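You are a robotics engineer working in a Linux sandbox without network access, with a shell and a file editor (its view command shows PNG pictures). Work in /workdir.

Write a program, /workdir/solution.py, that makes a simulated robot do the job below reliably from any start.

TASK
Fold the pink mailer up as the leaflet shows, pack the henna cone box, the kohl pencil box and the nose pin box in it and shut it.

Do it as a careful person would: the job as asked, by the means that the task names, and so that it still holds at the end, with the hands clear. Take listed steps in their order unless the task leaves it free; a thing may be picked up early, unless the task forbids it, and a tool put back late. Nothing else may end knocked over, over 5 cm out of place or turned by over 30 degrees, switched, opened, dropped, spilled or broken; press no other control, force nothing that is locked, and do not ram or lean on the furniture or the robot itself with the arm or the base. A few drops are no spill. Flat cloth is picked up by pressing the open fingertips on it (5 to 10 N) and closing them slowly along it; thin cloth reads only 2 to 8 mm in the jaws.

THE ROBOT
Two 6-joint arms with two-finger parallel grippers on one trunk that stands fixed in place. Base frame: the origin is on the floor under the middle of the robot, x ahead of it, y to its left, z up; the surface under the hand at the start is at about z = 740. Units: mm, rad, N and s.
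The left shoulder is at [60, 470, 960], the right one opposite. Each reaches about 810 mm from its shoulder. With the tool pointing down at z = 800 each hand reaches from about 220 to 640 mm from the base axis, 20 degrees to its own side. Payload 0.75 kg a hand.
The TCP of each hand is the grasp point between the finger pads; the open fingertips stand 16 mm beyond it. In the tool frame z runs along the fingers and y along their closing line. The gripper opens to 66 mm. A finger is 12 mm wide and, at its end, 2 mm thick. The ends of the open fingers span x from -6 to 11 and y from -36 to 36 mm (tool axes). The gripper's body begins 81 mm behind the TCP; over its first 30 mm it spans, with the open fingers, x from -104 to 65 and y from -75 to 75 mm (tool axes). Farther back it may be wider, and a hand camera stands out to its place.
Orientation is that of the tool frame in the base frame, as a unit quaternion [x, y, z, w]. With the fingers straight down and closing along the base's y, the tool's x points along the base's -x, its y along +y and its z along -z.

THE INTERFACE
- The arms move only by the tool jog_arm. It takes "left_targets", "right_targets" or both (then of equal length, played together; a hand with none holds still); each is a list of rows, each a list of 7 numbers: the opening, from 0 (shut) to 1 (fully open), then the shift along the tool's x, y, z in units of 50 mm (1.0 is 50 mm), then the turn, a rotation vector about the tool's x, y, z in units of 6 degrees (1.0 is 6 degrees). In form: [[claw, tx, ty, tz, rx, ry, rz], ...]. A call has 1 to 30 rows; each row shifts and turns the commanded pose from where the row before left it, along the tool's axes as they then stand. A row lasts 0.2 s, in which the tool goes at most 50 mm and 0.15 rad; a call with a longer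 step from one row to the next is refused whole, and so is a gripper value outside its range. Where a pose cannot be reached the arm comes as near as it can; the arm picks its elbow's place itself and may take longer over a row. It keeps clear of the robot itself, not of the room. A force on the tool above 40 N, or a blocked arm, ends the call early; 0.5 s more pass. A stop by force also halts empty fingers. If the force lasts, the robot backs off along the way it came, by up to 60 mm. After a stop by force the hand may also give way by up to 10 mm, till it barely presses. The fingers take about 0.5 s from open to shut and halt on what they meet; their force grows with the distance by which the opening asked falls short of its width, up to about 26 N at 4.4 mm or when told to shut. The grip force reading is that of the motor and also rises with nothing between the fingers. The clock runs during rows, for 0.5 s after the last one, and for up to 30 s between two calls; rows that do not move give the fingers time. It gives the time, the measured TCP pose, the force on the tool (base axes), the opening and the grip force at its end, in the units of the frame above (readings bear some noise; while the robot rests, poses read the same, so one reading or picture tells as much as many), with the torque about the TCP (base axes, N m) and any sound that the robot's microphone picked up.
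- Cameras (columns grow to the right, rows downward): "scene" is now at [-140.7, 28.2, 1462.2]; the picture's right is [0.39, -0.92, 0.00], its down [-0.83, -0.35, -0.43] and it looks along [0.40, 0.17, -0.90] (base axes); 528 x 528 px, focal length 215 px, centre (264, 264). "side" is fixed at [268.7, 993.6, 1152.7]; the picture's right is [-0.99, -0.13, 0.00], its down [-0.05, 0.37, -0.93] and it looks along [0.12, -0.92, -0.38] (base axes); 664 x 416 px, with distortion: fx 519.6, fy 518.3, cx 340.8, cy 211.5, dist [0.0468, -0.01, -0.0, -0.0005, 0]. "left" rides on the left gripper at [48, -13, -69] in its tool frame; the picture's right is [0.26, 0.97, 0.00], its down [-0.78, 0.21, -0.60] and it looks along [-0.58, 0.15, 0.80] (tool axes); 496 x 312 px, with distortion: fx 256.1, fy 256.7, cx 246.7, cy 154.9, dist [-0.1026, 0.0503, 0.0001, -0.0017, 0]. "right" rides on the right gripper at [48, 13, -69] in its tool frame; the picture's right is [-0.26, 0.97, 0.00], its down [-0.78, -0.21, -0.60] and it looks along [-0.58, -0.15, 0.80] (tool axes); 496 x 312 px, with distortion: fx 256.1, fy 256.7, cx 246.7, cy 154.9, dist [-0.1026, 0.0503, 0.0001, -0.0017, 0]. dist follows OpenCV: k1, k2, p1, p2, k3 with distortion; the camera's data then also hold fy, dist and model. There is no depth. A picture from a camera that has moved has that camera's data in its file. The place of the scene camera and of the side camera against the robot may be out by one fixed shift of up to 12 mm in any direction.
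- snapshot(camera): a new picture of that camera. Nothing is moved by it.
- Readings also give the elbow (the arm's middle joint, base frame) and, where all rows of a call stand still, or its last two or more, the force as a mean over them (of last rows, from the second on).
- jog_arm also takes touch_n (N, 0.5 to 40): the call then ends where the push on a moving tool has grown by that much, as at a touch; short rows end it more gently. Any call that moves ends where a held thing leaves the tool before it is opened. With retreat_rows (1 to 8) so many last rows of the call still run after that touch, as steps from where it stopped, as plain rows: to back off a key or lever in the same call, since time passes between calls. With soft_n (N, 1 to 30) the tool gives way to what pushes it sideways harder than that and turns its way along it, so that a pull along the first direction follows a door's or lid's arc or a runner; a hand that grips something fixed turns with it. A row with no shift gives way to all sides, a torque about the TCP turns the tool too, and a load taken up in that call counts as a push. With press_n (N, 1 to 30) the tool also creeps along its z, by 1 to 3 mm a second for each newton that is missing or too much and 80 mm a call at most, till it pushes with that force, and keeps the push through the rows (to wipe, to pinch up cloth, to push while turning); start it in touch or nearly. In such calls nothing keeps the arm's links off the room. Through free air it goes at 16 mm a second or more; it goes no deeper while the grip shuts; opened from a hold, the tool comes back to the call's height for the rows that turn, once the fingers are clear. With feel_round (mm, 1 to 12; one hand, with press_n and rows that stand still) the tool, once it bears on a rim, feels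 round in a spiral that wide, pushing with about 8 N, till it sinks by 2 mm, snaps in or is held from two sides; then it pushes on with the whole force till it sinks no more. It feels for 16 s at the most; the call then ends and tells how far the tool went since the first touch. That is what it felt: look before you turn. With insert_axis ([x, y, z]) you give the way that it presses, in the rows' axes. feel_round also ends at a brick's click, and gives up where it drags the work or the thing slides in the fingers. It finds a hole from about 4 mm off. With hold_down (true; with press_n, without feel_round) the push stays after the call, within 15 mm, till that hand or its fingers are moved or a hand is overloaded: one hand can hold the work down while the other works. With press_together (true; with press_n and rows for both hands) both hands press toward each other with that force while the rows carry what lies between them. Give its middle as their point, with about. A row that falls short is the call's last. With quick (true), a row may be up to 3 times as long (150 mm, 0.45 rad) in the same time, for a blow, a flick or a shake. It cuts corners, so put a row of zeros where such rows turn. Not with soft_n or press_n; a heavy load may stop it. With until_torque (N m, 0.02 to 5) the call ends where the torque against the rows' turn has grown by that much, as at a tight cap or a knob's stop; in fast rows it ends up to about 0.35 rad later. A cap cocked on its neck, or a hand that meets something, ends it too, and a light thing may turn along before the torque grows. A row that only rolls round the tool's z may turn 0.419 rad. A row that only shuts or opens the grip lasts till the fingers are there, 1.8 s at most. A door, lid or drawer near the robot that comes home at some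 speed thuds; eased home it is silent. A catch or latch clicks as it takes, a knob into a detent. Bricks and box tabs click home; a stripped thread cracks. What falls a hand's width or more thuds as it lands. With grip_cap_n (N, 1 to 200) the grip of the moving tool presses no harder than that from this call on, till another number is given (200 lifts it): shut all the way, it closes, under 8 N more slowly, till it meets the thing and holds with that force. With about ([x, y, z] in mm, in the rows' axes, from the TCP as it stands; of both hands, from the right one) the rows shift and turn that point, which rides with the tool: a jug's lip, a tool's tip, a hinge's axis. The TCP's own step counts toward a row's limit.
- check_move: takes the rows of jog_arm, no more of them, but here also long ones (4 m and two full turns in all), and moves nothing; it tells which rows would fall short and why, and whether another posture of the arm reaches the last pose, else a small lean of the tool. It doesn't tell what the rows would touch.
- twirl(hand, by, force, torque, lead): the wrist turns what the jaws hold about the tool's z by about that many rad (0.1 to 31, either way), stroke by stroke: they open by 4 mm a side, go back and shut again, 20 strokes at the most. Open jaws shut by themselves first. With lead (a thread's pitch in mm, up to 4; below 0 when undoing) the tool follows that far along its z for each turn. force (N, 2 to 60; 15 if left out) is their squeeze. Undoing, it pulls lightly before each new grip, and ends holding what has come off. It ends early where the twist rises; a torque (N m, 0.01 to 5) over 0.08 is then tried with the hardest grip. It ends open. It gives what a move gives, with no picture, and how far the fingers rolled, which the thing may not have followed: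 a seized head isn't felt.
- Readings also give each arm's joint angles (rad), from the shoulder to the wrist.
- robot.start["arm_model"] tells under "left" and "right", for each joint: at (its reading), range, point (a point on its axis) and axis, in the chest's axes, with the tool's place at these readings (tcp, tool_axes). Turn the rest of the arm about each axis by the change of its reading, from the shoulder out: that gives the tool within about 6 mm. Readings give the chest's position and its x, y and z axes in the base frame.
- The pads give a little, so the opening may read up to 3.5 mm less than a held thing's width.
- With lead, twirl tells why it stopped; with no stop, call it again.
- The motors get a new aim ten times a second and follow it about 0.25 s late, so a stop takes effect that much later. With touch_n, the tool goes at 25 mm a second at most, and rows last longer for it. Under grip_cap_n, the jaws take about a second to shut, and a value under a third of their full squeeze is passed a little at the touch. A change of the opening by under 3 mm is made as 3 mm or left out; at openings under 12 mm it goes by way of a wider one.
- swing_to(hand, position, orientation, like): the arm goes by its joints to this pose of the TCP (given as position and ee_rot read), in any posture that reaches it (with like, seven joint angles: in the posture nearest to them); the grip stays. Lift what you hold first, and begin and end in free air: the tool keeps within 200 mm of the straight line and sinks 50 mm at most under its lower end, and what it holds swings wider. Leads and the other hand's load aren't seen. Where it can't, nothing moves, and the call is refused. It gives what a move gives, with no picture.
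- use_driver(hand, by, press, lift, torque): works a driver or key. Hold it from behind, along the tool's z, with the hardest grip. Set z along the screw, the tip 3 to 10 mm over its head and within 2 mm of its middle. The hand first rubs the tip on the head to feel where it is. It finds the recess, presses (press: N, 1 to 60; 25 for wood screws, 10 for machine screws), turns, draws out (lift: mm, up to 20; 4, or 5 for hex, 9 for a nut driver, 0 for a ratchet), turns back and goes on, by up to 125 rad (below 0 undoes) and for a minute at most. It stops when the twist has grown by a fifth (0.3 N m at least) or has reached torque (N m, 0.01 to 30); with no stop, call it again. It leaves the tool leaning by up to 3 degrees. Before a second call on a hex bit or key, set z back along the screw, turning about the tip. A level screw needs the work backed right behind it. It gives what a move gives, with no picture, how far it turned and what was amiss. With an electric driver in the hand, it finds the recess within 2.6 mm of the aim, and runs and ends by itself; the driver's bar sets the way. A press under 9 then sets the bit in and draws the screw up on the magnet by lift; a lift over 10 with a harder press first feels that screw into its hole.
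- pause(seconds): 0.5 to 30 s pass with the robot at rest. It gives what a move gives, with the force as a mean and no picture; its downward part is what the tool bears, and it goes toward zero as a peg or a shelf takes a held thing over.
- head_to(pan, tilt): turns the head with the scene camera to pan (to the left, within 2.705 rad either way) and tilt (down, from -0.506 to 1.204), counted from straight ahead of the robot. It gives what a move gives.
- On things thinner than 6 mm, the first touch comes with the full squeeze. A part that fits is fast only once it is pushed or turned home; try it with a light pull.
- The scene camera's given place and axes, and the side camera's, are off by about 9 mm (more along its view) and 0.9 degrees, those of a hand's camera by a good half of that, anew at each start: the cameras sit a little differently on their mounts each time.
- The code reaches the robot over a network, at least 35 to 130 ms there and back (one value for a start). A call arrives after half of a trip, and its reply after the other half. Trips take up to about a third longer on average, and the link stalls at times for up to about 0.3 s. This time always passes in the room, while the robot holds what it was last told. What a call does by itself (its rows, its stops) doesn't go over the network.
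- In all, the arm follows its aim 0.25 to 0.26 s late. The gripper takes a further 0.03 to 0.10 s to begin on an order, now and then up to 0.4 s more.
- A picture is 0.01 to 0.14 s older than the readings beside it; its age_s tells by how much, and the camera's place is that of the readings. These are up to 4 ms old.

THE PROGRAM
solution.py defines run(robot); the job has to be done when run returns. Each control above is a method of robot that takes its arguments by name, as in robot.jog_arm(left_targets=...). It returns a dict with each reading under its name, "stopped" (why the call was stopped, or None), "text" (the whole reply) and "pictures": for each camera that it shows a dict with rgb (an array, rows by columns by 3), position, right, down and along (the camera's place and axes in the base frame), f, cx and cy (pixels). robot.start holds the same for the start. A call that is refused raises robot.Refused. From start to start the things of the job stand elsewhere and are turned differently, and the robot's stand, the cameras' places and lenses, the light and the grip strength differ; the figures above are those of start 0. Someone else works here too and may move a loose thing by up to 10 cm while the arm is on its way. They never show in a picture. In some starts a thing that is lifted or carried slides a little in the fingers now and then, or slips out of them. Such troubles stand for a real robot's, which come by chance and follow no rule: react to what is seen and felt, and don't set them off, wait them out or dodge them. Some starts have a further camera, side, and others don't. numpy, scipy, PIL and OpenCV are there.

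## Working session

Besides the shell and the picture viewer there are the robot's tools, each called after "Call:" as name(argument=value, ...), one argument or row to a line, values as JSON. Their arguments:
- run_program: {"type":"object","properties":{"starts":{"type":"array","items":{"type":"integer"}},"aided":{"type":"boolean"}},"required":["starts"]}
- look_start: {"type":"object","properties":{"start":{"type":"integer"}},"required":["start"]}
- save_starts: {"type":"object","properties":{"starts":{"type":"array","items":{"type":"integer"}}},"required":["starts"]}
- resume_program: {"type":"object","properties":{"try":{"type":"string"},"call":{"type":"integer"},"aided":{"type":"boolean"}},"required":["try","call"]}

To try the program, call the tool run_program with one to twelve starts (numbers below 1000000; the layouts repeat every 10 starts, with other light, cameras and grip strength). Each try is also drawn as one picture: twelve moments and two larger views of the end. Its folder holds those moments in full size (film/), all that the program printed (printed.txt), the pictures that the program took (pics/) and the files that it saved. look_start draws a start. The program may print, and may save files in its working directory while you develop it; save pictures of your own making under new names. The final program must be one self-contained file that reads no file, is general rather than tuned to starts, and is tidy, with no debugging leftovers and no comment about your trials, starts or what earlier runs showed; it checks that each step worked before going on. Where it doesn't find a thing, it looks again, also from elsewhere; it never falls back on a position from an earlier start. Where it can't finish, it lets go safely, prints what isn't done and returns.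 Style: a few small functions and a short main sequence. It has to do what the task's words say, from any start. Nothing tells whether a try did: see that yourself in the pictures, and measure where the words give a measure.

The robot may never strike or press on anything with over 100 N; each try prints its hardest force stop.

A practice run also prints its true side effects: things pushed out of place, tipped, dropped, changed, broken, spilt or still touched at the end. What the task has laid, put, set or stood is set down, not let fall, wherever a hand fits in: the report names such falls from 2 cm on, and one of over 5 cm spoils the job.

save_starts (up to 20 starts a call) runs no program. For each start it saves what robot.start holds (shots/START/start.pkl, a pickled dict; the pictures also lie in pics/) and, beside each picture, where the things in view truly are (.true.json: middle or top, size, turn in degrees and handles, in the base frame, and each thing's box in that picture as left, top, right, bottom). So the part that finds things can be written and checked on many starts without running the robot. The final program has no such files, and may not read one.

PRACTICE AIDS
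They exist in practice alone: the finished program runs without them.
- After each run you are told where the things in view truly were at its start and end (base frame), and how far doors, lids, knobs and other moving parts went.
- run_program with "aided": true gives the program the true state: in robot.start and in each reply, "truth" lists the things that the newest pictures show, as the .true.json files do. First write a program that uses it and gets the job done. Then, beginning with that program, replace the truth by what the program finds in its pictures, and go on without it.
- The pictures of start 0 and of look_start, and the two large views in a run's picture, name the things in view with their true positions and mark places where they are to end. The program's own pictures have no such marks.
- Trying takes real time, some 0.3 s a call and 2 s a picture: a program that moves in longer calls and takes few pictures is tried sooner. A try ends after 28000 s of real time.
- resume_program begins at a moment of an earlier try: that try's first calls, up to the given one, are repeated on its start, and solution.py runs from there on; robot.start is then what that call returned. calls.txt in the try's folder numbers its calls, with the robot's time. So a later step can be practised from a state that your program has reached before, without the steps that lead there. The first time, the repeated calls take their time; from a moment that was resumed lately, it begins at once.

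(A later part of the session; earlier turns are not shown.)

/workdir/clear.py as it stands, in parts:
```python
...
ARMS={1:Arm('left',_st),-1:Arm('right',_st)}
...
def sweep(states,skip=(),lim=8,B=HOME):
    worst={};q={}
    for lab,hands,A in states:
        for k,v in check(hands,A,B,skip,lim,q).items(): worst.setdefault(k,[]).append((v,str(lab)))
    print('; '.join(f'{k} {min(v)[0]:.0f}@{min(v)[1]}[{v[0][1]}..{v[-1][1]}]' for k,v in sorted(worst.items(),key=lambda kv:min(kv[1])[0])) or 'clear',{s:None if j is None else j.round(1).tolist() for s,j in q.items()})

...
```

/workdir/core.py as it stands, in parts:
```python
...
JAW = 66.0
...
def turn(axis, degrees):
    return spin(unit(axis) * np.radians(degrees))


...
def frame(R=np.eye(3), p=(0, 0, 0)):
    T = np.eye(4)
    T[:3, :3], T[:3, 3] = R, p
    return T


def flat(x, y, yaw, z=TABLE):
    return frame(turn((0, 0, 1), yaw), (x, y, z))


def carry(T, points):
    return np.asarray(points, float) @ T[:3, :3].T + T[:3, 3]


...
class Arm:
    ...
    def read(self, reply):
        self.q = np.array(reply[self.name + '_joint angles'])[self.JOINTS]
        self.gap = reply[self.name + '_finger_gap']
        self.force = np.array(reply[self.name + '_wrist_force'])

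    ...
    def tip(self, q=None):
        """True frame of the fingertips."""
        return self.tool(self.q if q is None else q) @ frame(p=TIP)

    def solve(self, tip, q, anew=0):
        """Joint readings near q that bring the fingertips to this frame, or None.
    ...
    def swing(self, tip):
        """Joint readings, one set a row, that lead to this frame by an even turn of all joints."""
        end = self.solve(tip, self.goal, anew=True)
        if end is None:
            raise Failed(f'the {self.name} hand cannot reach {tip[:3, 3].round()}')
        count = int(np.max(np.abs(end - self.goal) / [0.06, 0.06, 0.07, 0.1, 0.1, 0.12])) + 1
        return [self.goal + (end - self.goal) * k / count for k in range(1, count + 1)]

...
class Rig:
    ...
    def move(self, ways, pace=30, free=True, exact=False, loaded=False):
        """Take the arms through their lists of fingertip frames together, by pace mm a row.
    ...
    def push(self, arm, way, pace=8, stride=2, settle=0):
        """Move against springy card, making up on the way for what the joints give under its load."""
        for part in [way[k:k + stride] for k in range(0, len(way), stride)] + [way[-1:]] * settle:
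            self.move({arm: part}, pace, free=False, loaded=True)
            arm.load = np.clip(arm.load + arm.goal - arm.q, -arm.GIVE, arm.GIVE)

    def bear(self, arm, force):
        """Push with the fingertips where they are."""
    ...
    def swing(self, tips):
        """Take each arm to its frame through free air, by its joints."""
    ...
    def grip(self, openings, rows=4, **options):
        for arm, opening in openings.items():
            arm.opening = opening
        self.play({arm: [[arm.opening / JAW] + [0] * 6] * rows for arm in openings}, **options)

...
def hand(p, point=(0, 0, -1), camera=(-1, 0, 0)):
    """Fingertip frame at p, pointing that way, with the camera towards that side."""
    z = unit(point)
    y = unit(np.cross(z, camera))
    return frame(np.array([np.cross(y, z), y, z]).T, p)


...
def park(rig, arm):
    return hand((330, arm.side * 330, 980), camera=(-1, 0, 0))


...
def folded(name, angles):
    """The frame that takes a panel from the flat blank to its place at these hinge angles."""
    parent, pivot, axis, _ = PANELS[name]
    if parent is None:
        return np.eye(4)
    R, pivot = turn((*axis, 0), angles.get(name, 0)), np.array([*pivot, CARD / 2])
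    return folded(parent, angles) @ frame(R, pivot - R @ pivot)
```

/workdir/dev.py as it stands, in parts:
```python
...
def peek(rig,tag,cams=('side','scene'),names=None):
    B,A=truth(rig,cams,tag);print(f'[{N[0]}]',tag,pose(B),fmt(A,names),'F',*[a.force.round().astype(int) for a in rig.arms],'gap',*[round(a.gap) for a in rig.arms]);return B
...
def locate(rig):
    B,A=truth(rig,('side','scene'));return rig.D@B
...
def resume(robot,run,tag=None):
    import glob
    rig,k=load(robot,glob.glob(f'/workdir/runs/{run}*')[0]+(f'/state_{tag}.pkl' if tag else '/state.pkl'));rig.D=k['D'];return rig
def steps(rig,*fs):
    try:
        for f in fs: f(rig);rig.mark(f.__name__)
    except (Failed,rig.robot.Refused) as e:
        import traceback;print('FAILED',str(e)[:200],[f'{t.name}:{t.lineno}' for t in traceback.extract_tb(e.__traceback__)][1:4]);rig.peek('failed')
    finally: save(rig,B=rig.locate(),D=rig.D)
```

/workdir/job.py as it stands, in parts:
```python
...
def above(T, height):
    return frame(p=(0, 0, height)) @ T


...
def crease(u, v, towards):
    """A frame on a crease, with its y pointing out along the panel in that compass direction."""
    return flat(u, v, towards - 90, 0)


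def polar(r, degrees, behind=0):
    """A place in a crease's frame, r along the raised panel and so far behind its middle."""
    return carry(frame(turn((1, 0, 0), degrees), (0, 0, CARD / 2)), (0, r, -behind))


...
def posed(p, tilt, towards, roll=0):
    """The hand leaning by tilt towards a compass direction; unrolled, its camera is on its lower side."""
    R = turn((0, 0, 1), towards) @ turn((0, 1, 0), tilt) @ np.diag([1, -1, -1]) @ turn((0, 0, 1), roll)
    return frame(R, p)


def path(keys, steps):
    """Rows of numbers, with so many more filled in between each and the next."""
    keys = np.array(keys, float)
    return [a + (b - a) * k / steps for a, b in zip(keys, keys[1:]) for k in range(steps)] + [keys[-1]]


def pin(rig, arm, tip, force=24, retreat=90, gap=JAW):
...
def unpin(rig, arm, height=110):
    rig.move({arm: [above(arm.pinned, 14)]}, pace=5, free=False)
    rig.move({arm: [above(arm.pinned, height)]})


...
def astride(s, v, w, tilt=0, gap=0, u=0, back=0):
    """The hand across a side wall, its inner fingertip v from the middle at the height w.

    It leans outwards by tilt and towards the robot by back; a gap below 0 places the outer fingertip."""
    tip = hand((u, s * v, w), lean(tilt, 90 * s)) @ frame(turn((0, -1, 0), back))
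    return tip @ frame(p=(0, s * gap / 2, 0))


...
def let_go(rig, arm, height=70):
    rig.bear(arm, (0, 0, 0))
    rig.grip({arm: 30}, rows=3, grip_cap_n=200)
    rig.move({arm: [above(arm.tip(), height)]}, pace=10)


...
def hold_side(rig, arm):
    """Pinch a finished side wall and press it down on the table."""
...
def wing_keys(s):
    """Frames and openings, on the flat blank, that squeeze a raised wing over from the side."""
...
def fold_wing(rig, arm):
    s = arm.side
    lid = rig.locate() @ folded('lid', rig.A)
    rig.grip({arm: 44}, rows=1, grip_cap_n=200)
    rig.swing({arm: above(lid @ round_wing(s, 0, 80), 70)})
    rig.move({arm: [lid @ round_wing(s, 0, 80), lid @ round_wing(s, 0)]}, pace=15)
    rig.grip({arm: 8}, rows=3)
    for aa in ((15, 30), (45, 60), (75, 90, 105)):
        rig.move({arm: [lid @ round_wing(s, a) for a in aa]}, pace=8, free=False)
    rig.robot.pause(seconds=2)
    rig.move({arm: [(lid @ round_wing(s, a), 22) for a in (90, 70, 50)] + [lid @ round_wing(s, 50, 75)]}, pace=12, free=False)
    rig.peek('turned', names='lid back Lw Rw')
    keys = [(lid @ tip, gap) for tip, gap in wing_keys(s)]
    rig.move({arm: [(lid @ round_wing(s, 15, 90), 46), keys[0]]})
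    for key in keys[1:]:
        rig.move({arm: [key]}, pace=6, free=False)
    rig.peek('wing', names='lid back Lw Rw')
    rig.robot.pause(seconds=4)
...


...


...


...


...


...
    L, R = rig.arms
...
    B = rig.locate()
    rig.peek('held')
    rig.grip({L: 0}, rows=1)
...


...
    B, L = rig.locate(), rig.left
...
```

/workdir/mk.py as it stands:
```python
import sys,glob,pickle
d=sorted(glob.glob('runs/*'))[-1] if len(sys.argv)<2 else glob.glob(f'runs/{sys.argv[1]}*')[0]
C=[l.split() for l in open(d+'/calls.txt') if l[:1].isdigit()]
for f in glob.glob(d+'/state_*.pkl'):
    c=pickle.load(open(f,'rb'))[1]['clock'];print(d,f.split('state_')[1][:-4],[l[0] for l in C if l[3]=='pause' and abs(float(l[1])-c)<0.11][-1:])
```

```bash
cd /workdir && python - <<'E'
s=open('job.py').read()
s=s.replace('''    rig.move({arm: keys[-2::-1]}, pace=10, free=False)
    rig.move({arm: [above(keys[0][0], 90)]})
''','''    off = [lid @ frame(p=(0, v * s, 18)) @ wing_keys(s)[-1][0] for v in (0, 95)]
    rig.move({arm: [(off[0], JAW)]}, pace=6, free=False)
    rig.move({arm: [off[1], above(off[1], 80)]}, pace=15)
''')
s+='''

def on_wall_top(s):
    """The open hand with both fingertips on the top of a side wall, from outside."""
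    return posed((0, 93.5 * s, 69), 65, 90 * s)


def behind_lid(a):
    """The shut left hand behind the lid's edge, with the lid at the angle a."""
    p = carry(folded('lid', {'back': 90, 'lid': a}), (119.6 + 88, 62, np.interp(a, (0, 70), (-10, -4))))
    return posed(p, np.interp(a, (-20, 70), (78, 45)), 90, 0)


def on_flap(lid, flap, tilt, r=30):
    p = carry(folded('flap', {'back': 90, 'lid': lid, 'flap': flap}), (229.2 + r, -20, -1))
    return posed(p, tilt, 180, 90)


FLAP_KEYS = [(20, 0, 0), (50, 5, 0), (70, 12, 0), (86, 15, 5), (86, 40, 10), (82, 62, 18), (74, 80, 24), (64, 94, 28),
             (56, 102, 30), (54, 112, 32), (64, 111, 34), (72, 107, 36)]


def sweep_lid(rig):
    L, R = rig.arms
    pin(rig, R, rig.locate() @ on_wall_top(-1), 18, 50)
    B = rig.locate()
    rig.peek('held')
    rig.grip({L: 0}, rows=1)
    first = B @ behind_lid(-62)
    rig.swing({L: above(first, 60) @ frame(p=(0, 0, -70))})
    rig.move({L: [first @ frame(p=(0, 0, -60)), first]}, pace=20)
    for aa in (range(-50, 1, 10), range(10, 51, 10), (60, 70, 80)):
        rig.move({L: [B @ behind_lid(a) for a in aa]}, pace=10, free=False)
        rig.peek('sweep', names='lid flap Lw Rw')
    rig.move({L: [B @ behind_lid(a) for a in range(70, 9, -10)]}, pace=15, free=False)


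def tuck_flap(rig):
    B, L = rig.locate(), rig.left
    rig.move({L: [B @ on_flap(*FLAP_KEYS[0])]})
    for key in FLAP_KEYS[1:]:
        rig.push(L, [B @ on_flap(*key)], pace=6)
        rig.peek(f'flap{key[0]}_{key[1]}', names='lid flap')
    rig.move({L: [B @ frame(p=(-14, 0, 6)) @ on_flap(*FLAP_KEYS[-1]), B @ frame(p=(-14, 0, 70)) @ on_flap(*FLAP_KEYS[-1])]}, pace=8, free=False)


def press_lid(rig):
    B, L = rig.locate(), rig.left

    def at(a):
        return B @ posed(carry(folded('lid', {'back': 90, 'lid': a}), (119.6 + 92, -20, -1)), 15, 150, 90)
    rig.move({L: [at(45)]})
    for aa in ((60, 70), (80,), (88,), (92,)):
        rig.push(L, [at(a) for a in aa], pace=5)
        rig.peek(f'lid{aa[-1]}', names='lid flap Lw Rw front back')
    rig.bear(L, (0, 0, -12))
    rig.peek('borne', names='lid flap Lw Rw front back')
    print(rig.heard)
    rig.robot.pause(seconds=4)
    rig.move({L: [at(85), at(50)]}, pace=5, free=False)
'''
open('job.py','w').write(s)
E
cat > t9.py <<'E'
from clear import *
B=flat(361,19,-2)
E={(w+' ear',t):90 for w in ('front','back') for t in (1,-1)}
A={'front':88,'back':89,'lid':-52,**E,**{(n,t):90 for n in ('outer','top','inner','wing') for t in (1,-1)}}
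H={-1:(B@on_wall_top(-1),66)}
sweep([(a,{**H,1:(B@behind_lid(a),0)},{**A,'lid':max(a,-52)}) for a in range(-62,85,10)],skip=('Ltip','Rtip+/R','Rtip-/R','Rfin+/R','Rfin-/R'),B=B,lim=25)
for roll in (90,-90):
  sweep([(k[:2],{**H,1:(B@on_flap(*k)@frame(turn((0,0,1),roll-90)),0)},{**A,'lid':k[0],'flap':k[1]}) for k in FLAP_KEYS],skip=('Ltip','Rtip','Rfin'),B=B,lim=25)
E
python t9.py; python mk.py
```

```text
Lfin+/lid 0@-22[-62..78]; Lfin+/Lw 0@-42[-62..78]; Lfin-/lid 0@-12[-62..78]; Lfin-/flap 0@8[-62..78]; Lfin-/Lw 0@-12[-62..78]; Lfin+/flap 3@-52[-62..78]; Rtip-/lid 4@68[-62..78]; Rtip+/lid 10@78[68..78]; Rfin-/lid 12@58[-32..78]; Rfin+/lid 12@78[68..78]; Rtip-/back 21@-12[-62..78]; Rfin-/back 21@-12[-62..78]; Rtip+/flap 21@78[78..78]; Rfin+/flap 22@78[78..78]; Rtip+/front 22@-12[-62..78]; Rfin+/front 22@-12[-62..78] {-1: [0.6, 0.6, 2.1, 2.0, 0.9, -2.7], 1: [0.7, 0.4, 2.0, 1.4, 0.6, -2.0]}
Lfin+/flap 1@(20, 0)[(20, 0)..(72, 107)]; Lfin-/flap 1@(20, 0)[(20, 0)..(72, 107)]; hands 8@(70, 12)[(50, 5)..(70, 12)]; Lfin-/front 9@(72, 107)[(86, 40)..(72, 107)]; Lfin+/front 10@(82, 62)[(86, 15)..(72, 107)]; Lfin+/lid 10@(72, 107)[(86, 40)..(72, 107)]; Lrail/plate 13@(72, 107)[(82, 62)..(72, 107)]; Lfin-/lid 21@(72, 107)[(54, 112)..(72, 107)] {-1: [0.6, 0.6, 2.1, 2.0, 0.9, -2.7], 1: [1.3, 0.7, 1.5, -0.8, 0.9, 0.2]}
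L IK -99@(54, 112)[(74, 80)..(64, 111)]; Lfin+/flap 1@(20, 0)[(20, 0)..(72, 107)]; Lfin-/flap 1@(20, 0)[(20, 0)..(72, 107)]; Lfin+/front 9@(72, 107)[(86, 40)..(72, 107)]; Lfin-/front 10@(82, 62)[(86, 15)..(72, 107)]; Lfin-/lid 10@(72, 107)[(86, 40)..(72, 107)]; Lrail/plate 13@(72, 107)[(82, 62)..(72, 107)]; Lfin+/lid 21@(72, 107)[(54, 112)..(72, 107)] {-1: [0.6, 0.6, 2.1, 2.0, 0.9, -2.7], 1: [1.3, 0.7, 1.5, -0.8, 0.9, -3.0]}
runs/058_start16 wing_l ['664']
runs/058_start16 wing_r ['707']
```

```bash
cd /workdir && cat > solution.py <<'E'
import sys; sys.path.insert(0,'/workdir')
from dev import *
from job import *
def run(robot):
    rig=resume(robot,'058','wing_l');L,R=rig.arms
    def wing_r(rig):
        hold_side(rig,L);fold_wing(rig,R);let_go(rig,L);rig.swing({a:park(rig,a) for a in rig.arms})
    def done(rig):
        unpin(rig,R);rig.swing({a:park(rig,a) for a in rig.arms});rig.robot.pause(seconds=10)
    steps(rig,wing_r,sweep_lid,tuck_flap,press_lid,done)
E
```

```text
(no output)
```

Call:
resume_program(
  try="058_start16",
  call=664,
  aided=true,
)

```text
start 16: the program ran to its end; ended at 1186 s after 139 calls; force stops 0; side effects: none; picture: runs/059_start16/film.png
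truly, at the start (base frame, mm): pink mailer middle [330.0, 42.0, 741.0], turned -94.0 degrees; henna cone box middle [614.0, 385.0, 749.0], turned -178.0 degrees; pink mailer inside top [334.0, 42.0, 743.0], turned -94.0 degrees; kohl pencil box middle [559.0, -178.0, 748.0], turned -93.0 degrees; nose pin box middle [668.0, -114.0, 749.0], turned 90.0 degrees; pink mailer left outer wall middle [339.0, 172.0, 741.0], turned to -0.0 degrees (shut 90.0, open 0.0); pink mailer left wall top middle [341.0, 207.0, 741.0], turned to 0.0 degrees (shut 90.0, open 0.0); pink mailer left front ear middle [252.0, 168.0, 741.0], turned to -0.0 degrees (shut 90.0, open 0.0); pink mailer left inner wall middle [343.0, 241.0, 741.0], turned to 0.0 degrees (shut 90.0, open 0.0); pink mailer left back ear middle [424.0, 157.0, 741.0], turned to 0.0 degrees (shut 90.0, open 0.0); pink mailer front wall middle [243.0, 48.0, 741.0], turned to -0.0 degrees (shut 90.0, open 0.0); pink mailer right outer wall middle [322.0, -87.0, 741.0], turned to -0.0 degrees (shut 90.0, open 0.0); pink mailer right front ear middle [236.0, -72.0, 741.0], turned to -0.0 degrees (shut 90.0, open 0.0); pink mailer right wall top middle [320.0, -122.0, 741.0], turned to 0.0 degrees (shut 90.0, open 0.0); pink mailer right inner wall middle [317.0, -156.0, 741.0], turned to 0.0 degrees (shut 90.0, open 0.0); pink mailer back wall middle [418.0, 37.0, 741.0], turned to -0.0 degrees (shut 90.0, open 0.0)
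truly, at the end (base frame, mm): pink mailer middle [361.0, 22.0, 741.0], turned -92.0 degrees; henna cone box middle [614.0, 385.0, 749.0], turned -178.0 degrees; pink mailer inside top [365.0, 22.0, 743.0], turned -92.0 degrees; kohl pencil box middle [272.0, -388.0, 748.0], turned 90.0 degrees; nose pin box middle [668.0, -114.0, 749.0], turned 90.0 degrees; scrap tray middle [423.0, -320.0, 751.0], turned -90.0 degrees; pink mailer left lid wing middle [361.0, 109.0, 817.0], turned to 90.9 degrees (shut 90.0, open 0.0); pink mailer left wall top middle [365.0, 117.0, 805.0], turned to 74.8 degrees (shut 90.0, open 0.0); pink mailer left outer wall middle [365.0, 120.0, 773.0], turned to 89.8 degrees (shut 90.0, open 0.0); pink mailer left inner wall middle [365.0, 113.0, 775.0], turned to 104.3 degrees (shut 90.0, open 0.0); pierced copper dome middle [543.0, -350.0, 769.0], turned 90.0 degrees; pink mailer right lid wing middle [355.0, -65.0, 817.0], turned to 90.5 degrees (shut 90.0, open 0.0); pink mailer right wall top middle [358.0, -73.0, 805.0], turned to 78.6 degrees (shut 90.0, open 0.0); pink mailer tuck flap middle [303.0, 24.0, 881.0], turned to 4.5 degrees (shut 90.0, open 0.0); incense burner middle [423.0, -550.0, 771.0], turned -90.0 degrees; pink mailer right outer wall middle [357.0, -76.0, 773.0], turned to 89.7 degrees (shut 90.0, open 0.0)
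truly, parts that move: pink mailer left outer wall turns from 90 (shut) to 0 (open) degrees: -0 at the start, -0 to 90.4 on the way, 89.8 at the end; pink mailer left wall top turns from 90 (shut) to 0 (open) degrees: 0 at the start, 0 to 76.3 on the way, 74.8 at the end; pink mailer left front ear turns from 90 (shut) to 0 (open) degrees: -0 at the start, -0 to -0 on the way, -0 at the end; pink mailer left inner wall turns from 90 (shut) to 0 (open) degrees: 0 at the start, 0 to 104.3 on the way, 104.3 at the end; pink mailer left back ear turns from 90 (shut) to 0 (open) degrees: 0 at the start, 0 to 0 on the way, 0 at the end; pink mailer front wall turns from 90 (shut) to 0 (open) degrees: -0 at the start, -0 to 91.2 on the way, 90.6 at the end; pink mailer right outer wall turns from 90 (shut) to 0 (open) degrees: -0 at the start, -0 to 90.4 on the way, 89.7 at the end; pink mailer right front ear turns from 90 (shut) to 0 (open) degrees: -0 at the start, -0 to -0 on the way, -0 at the end
 Li=104 Rw=91 Rt=79 Ro=90 Ri=101 F [ 4 -3  0] [4 2 0] gap 30 66
pin [ 1.7 -2.  14.2] [-2.6 -0.9  1.8]
[4] held [360.3  20.5  -1.4] Rt=79 Ro=90 Ri=101 Rbe=90 Rw=91 front=90 back=90 lid=-52 Lt=75 Li=104 F [ 3 -3  1] [ 2 -2 14] gap 30 66
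[5] sweep [360.1  20.6  -1.3] Lw=91 Rw=91 lid=-2 flap=-0 F [ 4 -1 -4] [ 1 -1 16] gap 0 66
[6] sweep [359.9  21.   -1.2] Rw=91 Lw=91 lid=42 flap=-0 F [ 5 -3 -2] [ 2  0 17] gap 0 66
[7] sweep [359.9  21.1  -1.2] Rw=91 Lw=91 lid=74 flap=-0 F [1 0 3] [ 2 -1 16] gap 0 66
[8] == sweep_lid [359.9  21.   -1.2] Rt=79 Rw=91 Ro=90 Ri=101 Lw=91 lid=32 Lt=75 front=90 back=91 Li=104 Lo=90 F [-3  2  3] [ 1  0 15] gap 0 66
[9] flap50_5 [359.6  21.1  -1. ] flap=-0 lid=47 F [ 4 -8  1] [ 1  0 17] gap 0 66
[10] flap70_12 [359.8  21.1  -1.2] flap=1 lid=71 F [ 1 -2  2] [ 1  0 16] gap 0 66
[11] flap86_15 [359.8  21.   -1.2] flap=1 lid=87 F [ 1 -2  2] [ 1  1 16] gap 0 66
[12] flap86_40 [359.8  21.   -1.2] flap=21 lid=87 F [-2  1 10] [ 1  0 14] gap 0 66
[13] flap82_62 [359.9  21.   -1.2] flap=17 lid=89 F [-4 -2  2] [ 2  0 16] gap 0 66
[14] flap74_80 [361.6  21.3  -2.1] flap=8 lid=88 F [ 0 -6 -1] [ 2  0 14] gap 0 66
[15] flap64_94 [361.6  21.3  -2.1] flap=8 lid=80 F [ 1 -6 -1] [ 2  0 13] gap 0 66
[16] flap56_102 [361.6  21.4  -2.1] flap=8 lid=72 F [ 0  0 -2] [ 2  0 14] gap 0 66
[17] flap54_112 [361.6  21.4  -2.1] flap=8 lid=72 F [-1  0  2] [ 1  0 15] gap 0 66
[18] flap64_111 [361.6  21.3  -2.1] flap=8 lid=78 F [0 0 2] [ 1  0 13] gap 0 66
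[19] flap72_107 [361.6  21.3  -2.1] flap=8 lid=88 F [ 2 -1  2] [ 3  0 14] gap 0 66
[20] == tuck_flap [361.6  21.4  -2.1] Rt=79 Rw=90 flap=8 Ro=90 Ri=101 lid=55 front=91 back=91 Lw=91 Lt=75 Li=104 Lo=90 F [ 0  0 -3] [ 1  0 14] gap 0 66
[21] lid70 [361.5  21.3  -2.1] Rw=90 flap=8 lid=66 front=91 back=91 Lw=91 F [1 0 2] [ 1  0 14] gap 0 66
[22] lid80 [361.6  21.3  -2.1] Rw=90 flap=8 lid=78 front=91 back=91 Lw=91 F [2 0 2] [ 1  0 15] gap 0 66
[23] lid88 [361.6  21.3  -2.1] Rw=90 lid=86 flap=8 front=91 back=91 Lw=91 F [ 1 -2  3] [ 1 -1 14] gap 0 66
[24] lid92 [361.6  21.3  -2.1] Rw=90 lid=88 flap=7 front=91 back=91 Lw=91 F [-1  1  7] [ 1  1 14] gap 0 66
[25] borne [361.6  21.3  -2.1] Rw=90 lid=88 flap=4 front=91 back=91 Lw=91 F [-2  1 17] [ 2 -1 16] gap 0 66

[26] == press_lid [361.6  21.5  -2.1] Rw=90 Ro=90 flap=4 Ri=101 lid=54 front=91 Lw=91 back=91 Lt=75 Li=104 Lo=90 Rt=79 F [ 0 -1 -2] [ 1 -1 17] gap 0 66
[27] == done [361.   21.8  -2.3] Lw=91 Lt=75 Lo=90 Li=104 Rw=90 Rt=79 flap=4 Ro=90 F [ 3 -3  1] [ 0  0 -3] gap 0 66
```

```bash
cd /workdir && python - <<'E'
import glob,cv2,numpy as np
f=sorted(glob.glob('runs/059*/s0*.jpg'))
sel=[f[i-1] for i in (7,11,12,13,14,16,19,25,27)]
im=[cv2.resize(cv2.imread(p)[110:310,270:510],None,fx=2.2,fy=2.2,interpolation=cv2.INTER_CUBIC) for p in sel]
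for i,p in zip(im,sel): cv2.putText(i,p.split('/')[-1],(5,15),0,0.5,(0,255,255),1)
cv2.imwrite('v/a.png',np.vstack([np.hstack(im[k:k+3]) for k in (0,3,6)]))
E
```

```text
(no output)
```

View /workdir/v/a.png

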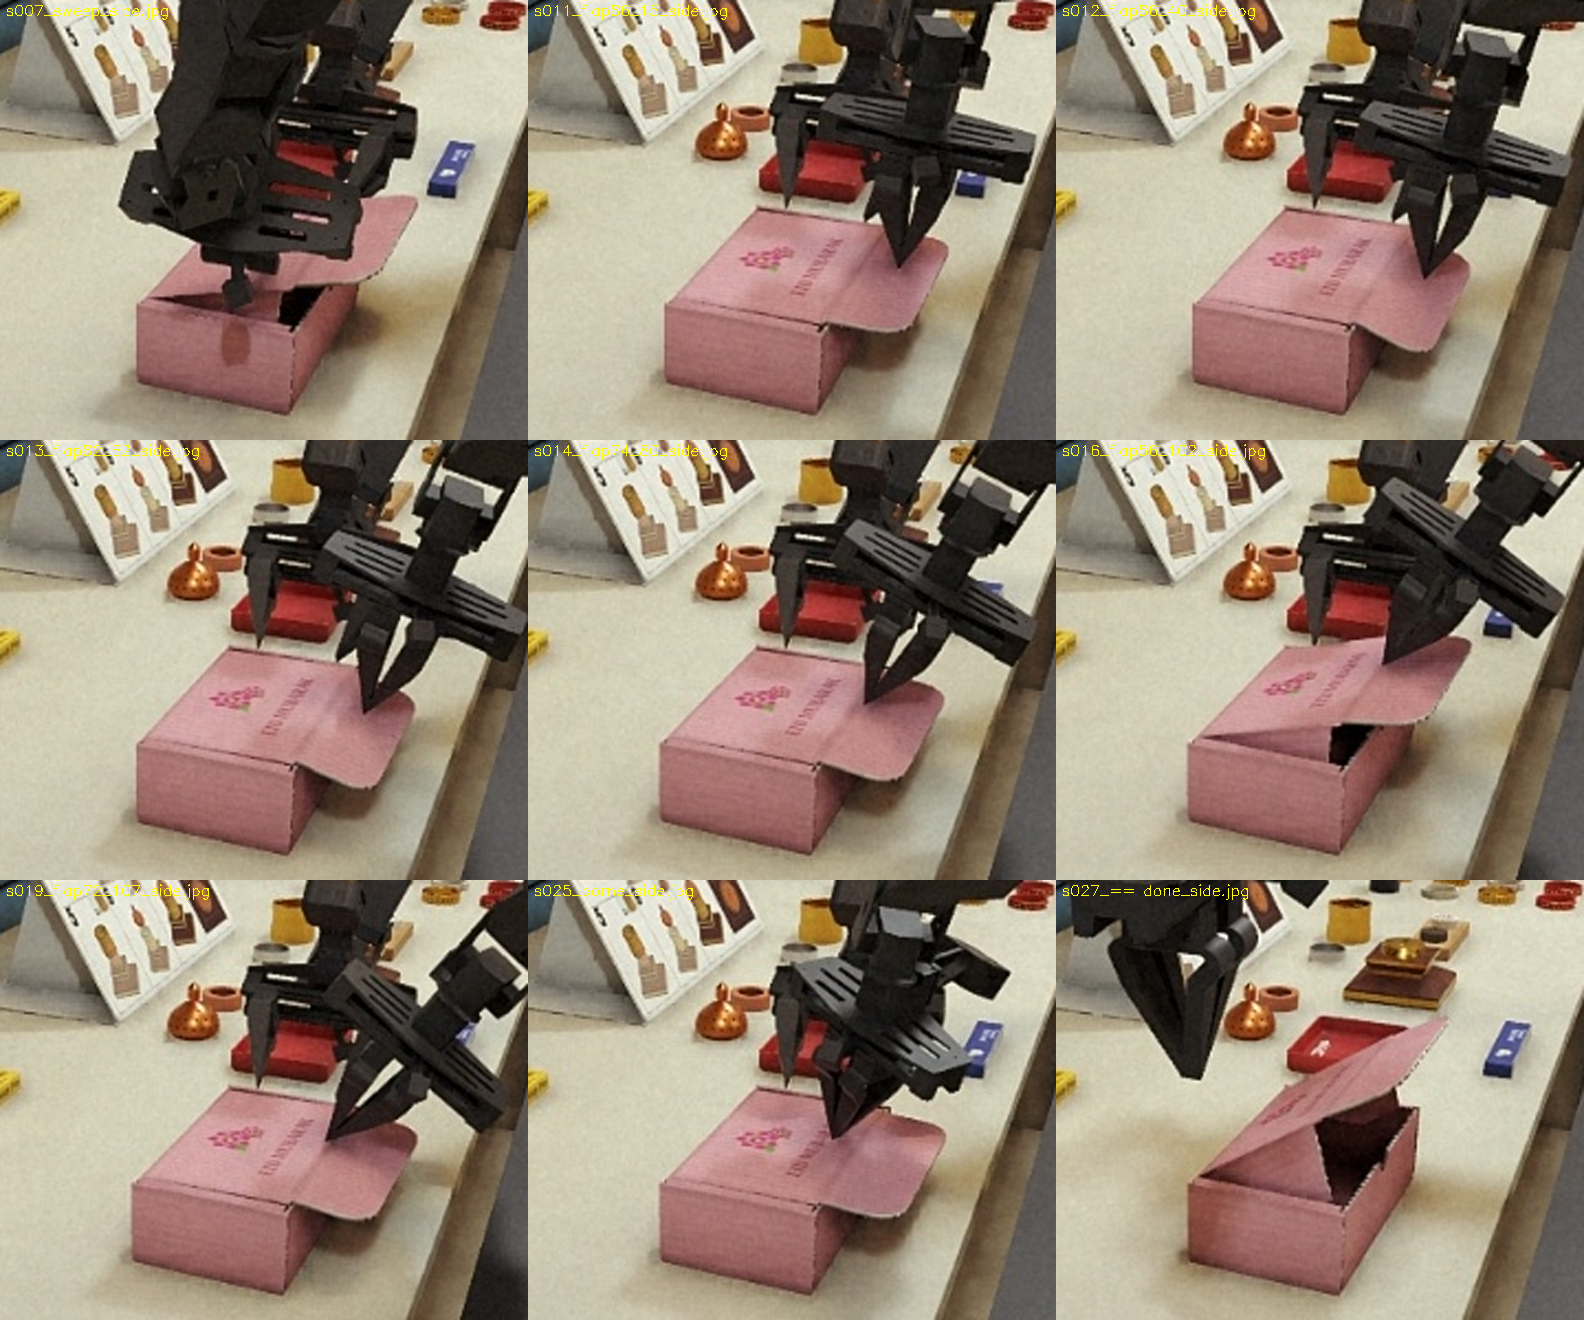

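```bash
cd /workdir && python - <<'E'
s=open('job.py').read()
i=s.index('def on_flap');j=s.index('def sweep_lid')
s=s[:i]+'''def on_flap(lid, flap, tilt, r=43):
    p = carry(folded('flap', {'back': 90, 'lid': lid, 'flap': flap}), (229.2 + r, -20, -0.5))
    return posed(p, tilt, 180, 90)


FLAP_KEYS = [(20, 0, 0), (89, 1, 0), (88.3, 21, 3), (87, 39, 6), (84.3, 60, 10), (80, 75, 15), (75, 84, 18), (64, 94, 22),
             (57, 100, 26), (52, 108, 30), (52, 114, 32), (61, 114, 34), (67, 113, 36)]


'''+s[j:]
s=s.replace('''    for key in FLAP_KEYS[1:]:
        rig.push(L, [B @ on_flap(*key)], pace=6)
        rig.peek(f'flap{key[0]}_{key[1]}', names='lid flap')
    rig.move({L: [B @ frame(p=(-14, 0, 6)) @ on_flap(*FLAP_KEYS[-1]), B @ frame(p=(-14, 0, 70)) @ on_flap(*FLAP_KEYS[-1])]}, pace=8, free=False)
''','''    rig.move({L: [B @ on_flap(*key) for key in path(FLAP_KEYS[:2], 5)]}, pace=12, free=False)
    for a, key in zip(FLAP_KEYS[1:], FLAP_KEYS[2:]):
        rig.push(L, [B @ on_flap(*k) for k in path([a, key], 2)[1:]], pace=4, stride=1)
        rig.peek(f'flap{key[0]}_{key[1]}', names='lid flap')
        print('   off', L.tip()[:3, 3] - (B @ on_flap(*key))[:3, 3])
    last = on_flap(*FLAP_KEYS[-1])
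    rig.move({L: [B @ frame(p=(-18, 0, 9)) @ last]}, pace=4, free=False)
    rig.move({L: [B @ frame(p=(-18, 0, 70)) @ last]})
''').replace("on_wall_top(-1), 18, 50)","on_wall_top(-1), 26, 50)")
open('job.py','w').write(s)
E
cat > solution.py <<'E'
import sys; sys.path.insert(0,'/workdir')
from dev import *
from job import *
def run(robot):
    rig=resume(robot,'059','sweep_lid');L,R=rig.arms
    rig.bear(R,(0,0,-10))
    def done(rig):
        unpin(rig,R);rig.swing({a:park(rig,a) for a in rig.arms});rig.robot.pause(seconds=10)
    steps(rig,tuck_flap,press_lid,done)
E
python mk.py
```

```text
runs/059_start16 sweep_lid ['731']
runs/059_start16 tuck_flap ['771']
runs/059_start16 done ['801']
runs/059_start16 press_lid ['794']
runs/059_start16 wing_r ['703']
```

Call:
resume_program(
  try="059_start16",
  call=731,
  aided=true,
)

```text
start 16: the program ran to its end; ended at 1199 s after 86 calls; force stops 0; side effects: none; picture: runs/060_start16/film.png
truly, at the start (base frame, mm): pink mailer middle [330.0, 42.0, 741.0], turned -94.0 degrees; henna cone box middle [614.0, 385.0, 749.0], turned -178.0 degrees; pink mailer inside top [334.0, 42.0, 743.0], turned -94.0 degrees; kohl pencil box middle [559.0, -178.0, 748.0], turned -93.0 degrees; nose pin box middle [668.0, -114.0, 749.0], turned 90.0 degrees; pink mailer left outer wall middle [339.0, 172.0, 741.0], turned to -0.0 degrees (shut 90.0, open 0.0); pink mailer left wall top middle [341.0, 207.0, 741.0], turned to 0.0 degrees (shut 90.0, open 0.0); pink mailer left front ear middle [252.0, 168.0, 741.0], turned to -0.0 degrees (shut 90.0, open 0.0); pink mailer left inner wall middle [343.0, 241.0, 741.0], turned to 0.0 degrees (shut 90.0, open 0.0); pink mailer left back ear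 middle [424.0, 157.0, 741.0], turned to 0.0 degrees (shut 90.0, open 0.0); pink mailer front wall middle [243.0, 48.0, 741.0], turned to -0.0 degrees (shut 90.0, open 0.0); pink mailer right outer wall middle [322.0, -87.0, 741.0], turned to -0.0 degrees (shut 90.0, open 0.0); pink mailer right front ear middle [236.0, -72.0, 741.0], turned to -0.0 degrees (shut 90.0, open 0.0); pink mailer right wall top middle [320.0, -122.0, 741.0], turned to 0.0 degrees (shut 90.0, open 0.0); pink mailer right inner wall middle [317.0, -156.0, 741.0], turned to 0.0 degrees (shut 90.0, open 0.0); pink mailer back wall middle [418.0, 37.0, 741.0], turned to -0.0 degrees (shut 90.0, open 0.0)
truly, at the end (base frame, mm): pink mailer middle [368.0, 24.0, 741.0], turned -95.0 degrees; henna cone box middle [614.0, 385.0, 749.0], turned -178.0 degrees; pink mailer inside top [372.0, 23.0, 743.0], turned -95.0 degrees; kohl pencil box middle [272.0, -388.0, 748.0], turned 90.0 degrees; nose pin box middle [668.0, -114.0, 749.0], turned 90.0 degrees; scrap tray middle [423.0, -320.0, 751.0], turned -90.0 degrees; pink mailer left lid wing middle [373.0, 110.0, 817.0], turned to 90.9 degrees (shut 90.0, open 0.0); pink mailer left wall top middle [377.0, 118.0, 805.0], turned to 74.8 degrees (shut 90.0, open 0.0); pink mailer left outer wall middle [377.0, 122.0, 773.0], turned to 89.8 degrees (shut 90.0, open 0.0); pierced copper dome middle [543.0, -350.0, 769.0], turned 90.0 degrees; pink mailer right wall top middle [359.0, -71.0, 805.0], turned to 78.6 degrees (shut 90.0, open 0.0); pink mailer right lid wing middle [357.0, -63.0, 817.0], turned to 90.5 degrees (shut 90.0, open 0.0); pink mailer tuck flap middle [306.0, 29.0, 873.0], turned to 22.1 degrees (shut 90.0, open 0.0);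 incense burner middle [423.0, -550.0, 771.0], turned -90.0 degrees; pink mailer right outer wall middle [359.0, -74.0, 773.0], turned to 89.7 degrees (shut 90.0, open 0.0); clay guard ring middle [543.0, -450.0, 749.0], turned 90.0 degrees
truly, parts that move: pink mailer left outer wall turns from 90 (shut) to 0 (open) degrees: -0 at the start, -0 to 90.4 on the way, 89.8 at the end; pink mailer left wall top turns from 90 (shut) to 0 (open) degrees: 0 at the start, 0 to 76.3 on the way, 74.8 at the end; pink mailer left front ear turns from 90 (shut) to 0 (open) degrees: -0 at the start, -0 to -0 on the way, -0 at the end; pink mailer left inner wall turns from 90 (shut) to 0 (open) degrees: 0 at the start, 0 to 104.3 on the way, 104.3 at the end; pink mailer left back ear turns from 90 (shut) to 0 (open) degrees: 0 at the start, 0 to 0 on the way, 0 at the end; pink mailer front wall turns from 90 (shut) to 0 (open) degrees: -0 at the start, -0 to 91.3 on the way, 90.7 at the end; pink mailer right outer wall turns from 90 (shut) to 0 (open) degrees: -0 at the start, -0 to 90.4 on the way, 89.7 at the end; pink mailer right front ear turns from 90 (shut) to 0 (open) degrees: -0 at the start, -0 to -0 on the way, -0 at the end
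[1] flap88.3_21 [359.8  21.   -1.2] flap=11 lid=88 F [ 1 -2  7] [ 1  0 24] gap 0 66
   off [ 1.1 -1.9  6.1]
[2] flap87_39 [359.8  21.1  -1.1] flap=34 lid=87 F [ 0 -3  8] [ 1  1 23] gap 0 66
   off [-1.2 -0.7  0.5]
[3] flap84.3_60 [359.8  21.1  -1.1] flap=48 lid=86 F [-6  1  9] [ 2  0 23] gap 0 66
   off [-6.  -0.  -1.7]
[4] flap80_75 [366.6  22.7  -4.5] flap=58 lid=86 F [-5 -3  0] [ 4  0 21] gap 0 66
   off [-0.6  2.5 -4.1]
[5] flap75_84 [367.5  23.   -4.9] flap=49 lid=88 F [-2 -3 -1] [ 2  0 21] gap 0 66
   off [ 2.  -1.1  1.8]
[6] flap64_94 [368.1  23.   -5.2] flap=31 lid=83 F [ 2 -7 -1] [ 2  0 20] gap 0 66
   off [ 1.   1.7 -0.8]
[7] flap57_100 [368.1  23.   -5.2] flap=31 lid=77 F [ 1 -6 -1] [ 1  0 21] gap 0 66
   off [ 0.4 -0.3  1.7]
[8] flap52_108 [368.   23.1  -5.2] flap=30 lid=75 F [ 1 -6  0] [ 3  0 20] gap 0 66
   off [ 0.4 -1.8  0.3]
[9] flap52_114 [368.1  23.   -5.2] flap=29 lid=77 F [-2 -2  3] [ 3  2 20] gap 0 66
   off [-1.9  0.4 -1.6]
[10] flap61_114 [368.1  23.1  -5.2] flap=29 lid=86 F [-2  1  3] [ 3  0 19] gap 0 66
   off [ 0.5 -0.2  1. ]
[11] flap67_113 [368.   23.   -5.2] flap=22 lid=89 F [-5  3 10] [ 3  0 17] gap 0 66
   off [ 1.4 -0.1  4.8]
[12] == tuck_flap [368.   23.   -5.2] Rt=79 Rw=90 flap=24 Ro=90 Ri=101 lid=54 front=91 back=91 Lw=91 Lt=75 Lo=90 F [ 0  1 -3] [ 2  1 21] gap 0 66
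[13] lid70 [368.   23.1  -5.2] Rw=90 flap=24 lid=66 front=91 back=91 Lw=91 F [1 0 2] [ 2  0 19] gap 0 66
[14] lid80 [368.1  23.1  -5.2] Rw=90 lid=79 flap=24 front=91 back=91 Lw=91 F [1 0 3] [ 1  1 18] gap 0 66
[15] lid88 [368.1  23.1  -5.2] Rw=90 lid=87 flap=24 front=91 back=91 Lw=91 F [1 1 3] [ 1 -1 18] gap 0 66
[16] lid92 [368.1  23.1  -5.2] Rw=90 lid=87 flap=24 front=91 back=91 Lw=91 F [0 3 9] [ 1 -1 18] gap 0 66
[17] borne [368.1  23.1  -5.2] Rw=90 lid=88 flap=21 front=91 back=91 Lw=91 F [ 4 -5 16] [ 2  0 19] gap 0 66

[18] == press_lid [368.   23.   -5.2] Rt=79 Rw=90 Ro=90 Ri=101 flap=22 lid=54 front=91 Lw=91 back=91 Lt=75 Lo=90 F [-1  0 -3] [ 2 -1 22] gap 0 66
[19] == done [368.1  23.6  -5.2] Lw=91 Lt=75 Lo=90 Rt=79 Rw=90 flap=22 Ro=90 Ri=101 F [ 4 -2  0] [ 0  0 -3] gap 0 66
```

```bash
cd /workdir
cat >> job.py <<'E'


def round_flap(a, r=10, skew=None):
    """The right hand with the flap between its fingers, which is bent by the angle a."""
    skew = np.radians(np.interp(a, (0, 30, 60, 90), (62, 45, 15, 0)))
    out = polar(1, a) - polar(0, a)
    return crease(229.2, np.interp(a, (0, 90), (-30, -10)), 0) @ hand(polar(r, a), -out * np.cos(skew) - (np.sin(skew), 0, 0), (1, 0, 0) - out)
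E
cat > t9.py <<'E'
from clear import *
B=flat(361,19,-2)
E={(w+' ear',t):90 for w in ('front','back') for t in (1,-1)}
A={'front':88,'back':89,'lid':-52,**E,**{(n,t):90 for n in ('outer','top','inner','wing') for t in (1,-1)}}
for B in (flat(361,19,-2),flat(380,30,3)):
  lid=B@folded('lid',A);H={1:(B@astride(1,95,36,u=-11,back=30),9)}
  sweep([(a,{**H,-1:(lid@round_flap(a)@frame(p=(0,0,-d)),8)},{**A,'flap':a}) for a,d in [(0,70),(0,35)]+[(a,0) for a in range(0,141,10)]],skip=('tip','Lfin','/flap'),B=B,lim=30)
  q=None
  for a in range(0,141,20):
    T=lid@round_flap(a);q=ARMS[-1].solve(T,ARMS[-1].zero if q is None else q,anew=int(q is None));print(a,q,carry(T,(-119,0,-150)))
E
python t9.py
```

```text
R IK -99@0[0..10]; hands -23@120[80..140]; Rfin+/lid 4@140[0..140]; Rfin-/lid 9@0[0..140]; Rrail/back 14@140[130..140]; Rrail/lid 14@140[130..140]; Rcam/Rw 17@140[120..140]; Rfin+/Rw 27@0[0..0]; Rfin-/Rw 27@0[0..0] {1: [1.1, 0.5, 1.9, -0.8, 0.6, 1.7], -1: [1.1, 1.1, 1.1, -1.8, 1.2, 0.6]}
0 None [650.4 -97.7 982.2]
20 [ 0.5  1.2  0.5  1.   1.4 -0.9] [ 611.   -55.9 1035.9]
40 [ 0.6  1.1  0.5  0.6  1.4 -0.9] [ 550.9    2.7 1066.5]
60 [ 0.8  1.1  0.4  0.1  1.4 -0.8] [ 485.5   74.1 1054.9]
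80 [ 0.9  0.9  0.7 -0.4  1.2 -0.5] [ 432.3  109.8 1021.8]
100 [ 1.   0.9  1.  -0.9  1.  -0.1] [392.9 127.  979.7]
120 [ 1.1  0.9  1.1 -1.4  1.   0.3] [362.7 128.  933.1]
140 [ 1.1  1.1  1.1 -1.8  1.2  0.6] [350.2 128.4 878.9]
R IK -99@0[0..80]; hands -23@120[80..140]; Rfin+/lid 4@140[0..140]; Rfin-/lid 9@0[0..140]; Rrail/back 14@140[130..140]; Rrail/lid 14@140[130..140]; Rcam/Rw 17@140[120..140]; Rfin+/Rw 27@0[0..0]; Rfin-/Rw 27@0[0..0] {1: [1.1, 0.5, 1.9, -0.8, 0.7, 1.8], -1: [1.1, 1.1, 1.1, -1.8, 1.1, 0.6]}
0 None [678.4 -61.1 982.2]
20 None [ 635.6  -22.8 1035.9]
40 None [ 570.6   30.3 1066.5]
60 None [ 499.2   95.8 1054.9]
80 None [ 443.1  126.7 1021.8]
100 [ 1.   1.   0.8 -0.8  1.  -0.3] [402.4 140.3 979.7]
120 [ 1.1  1.   1.  -1.4  0.9  0.2] [372.1 138.7 933.1]
140 [ 1.1  1.1  1.1 -1.8  1.1  0.6] [359.7 138.1 878.9]
```

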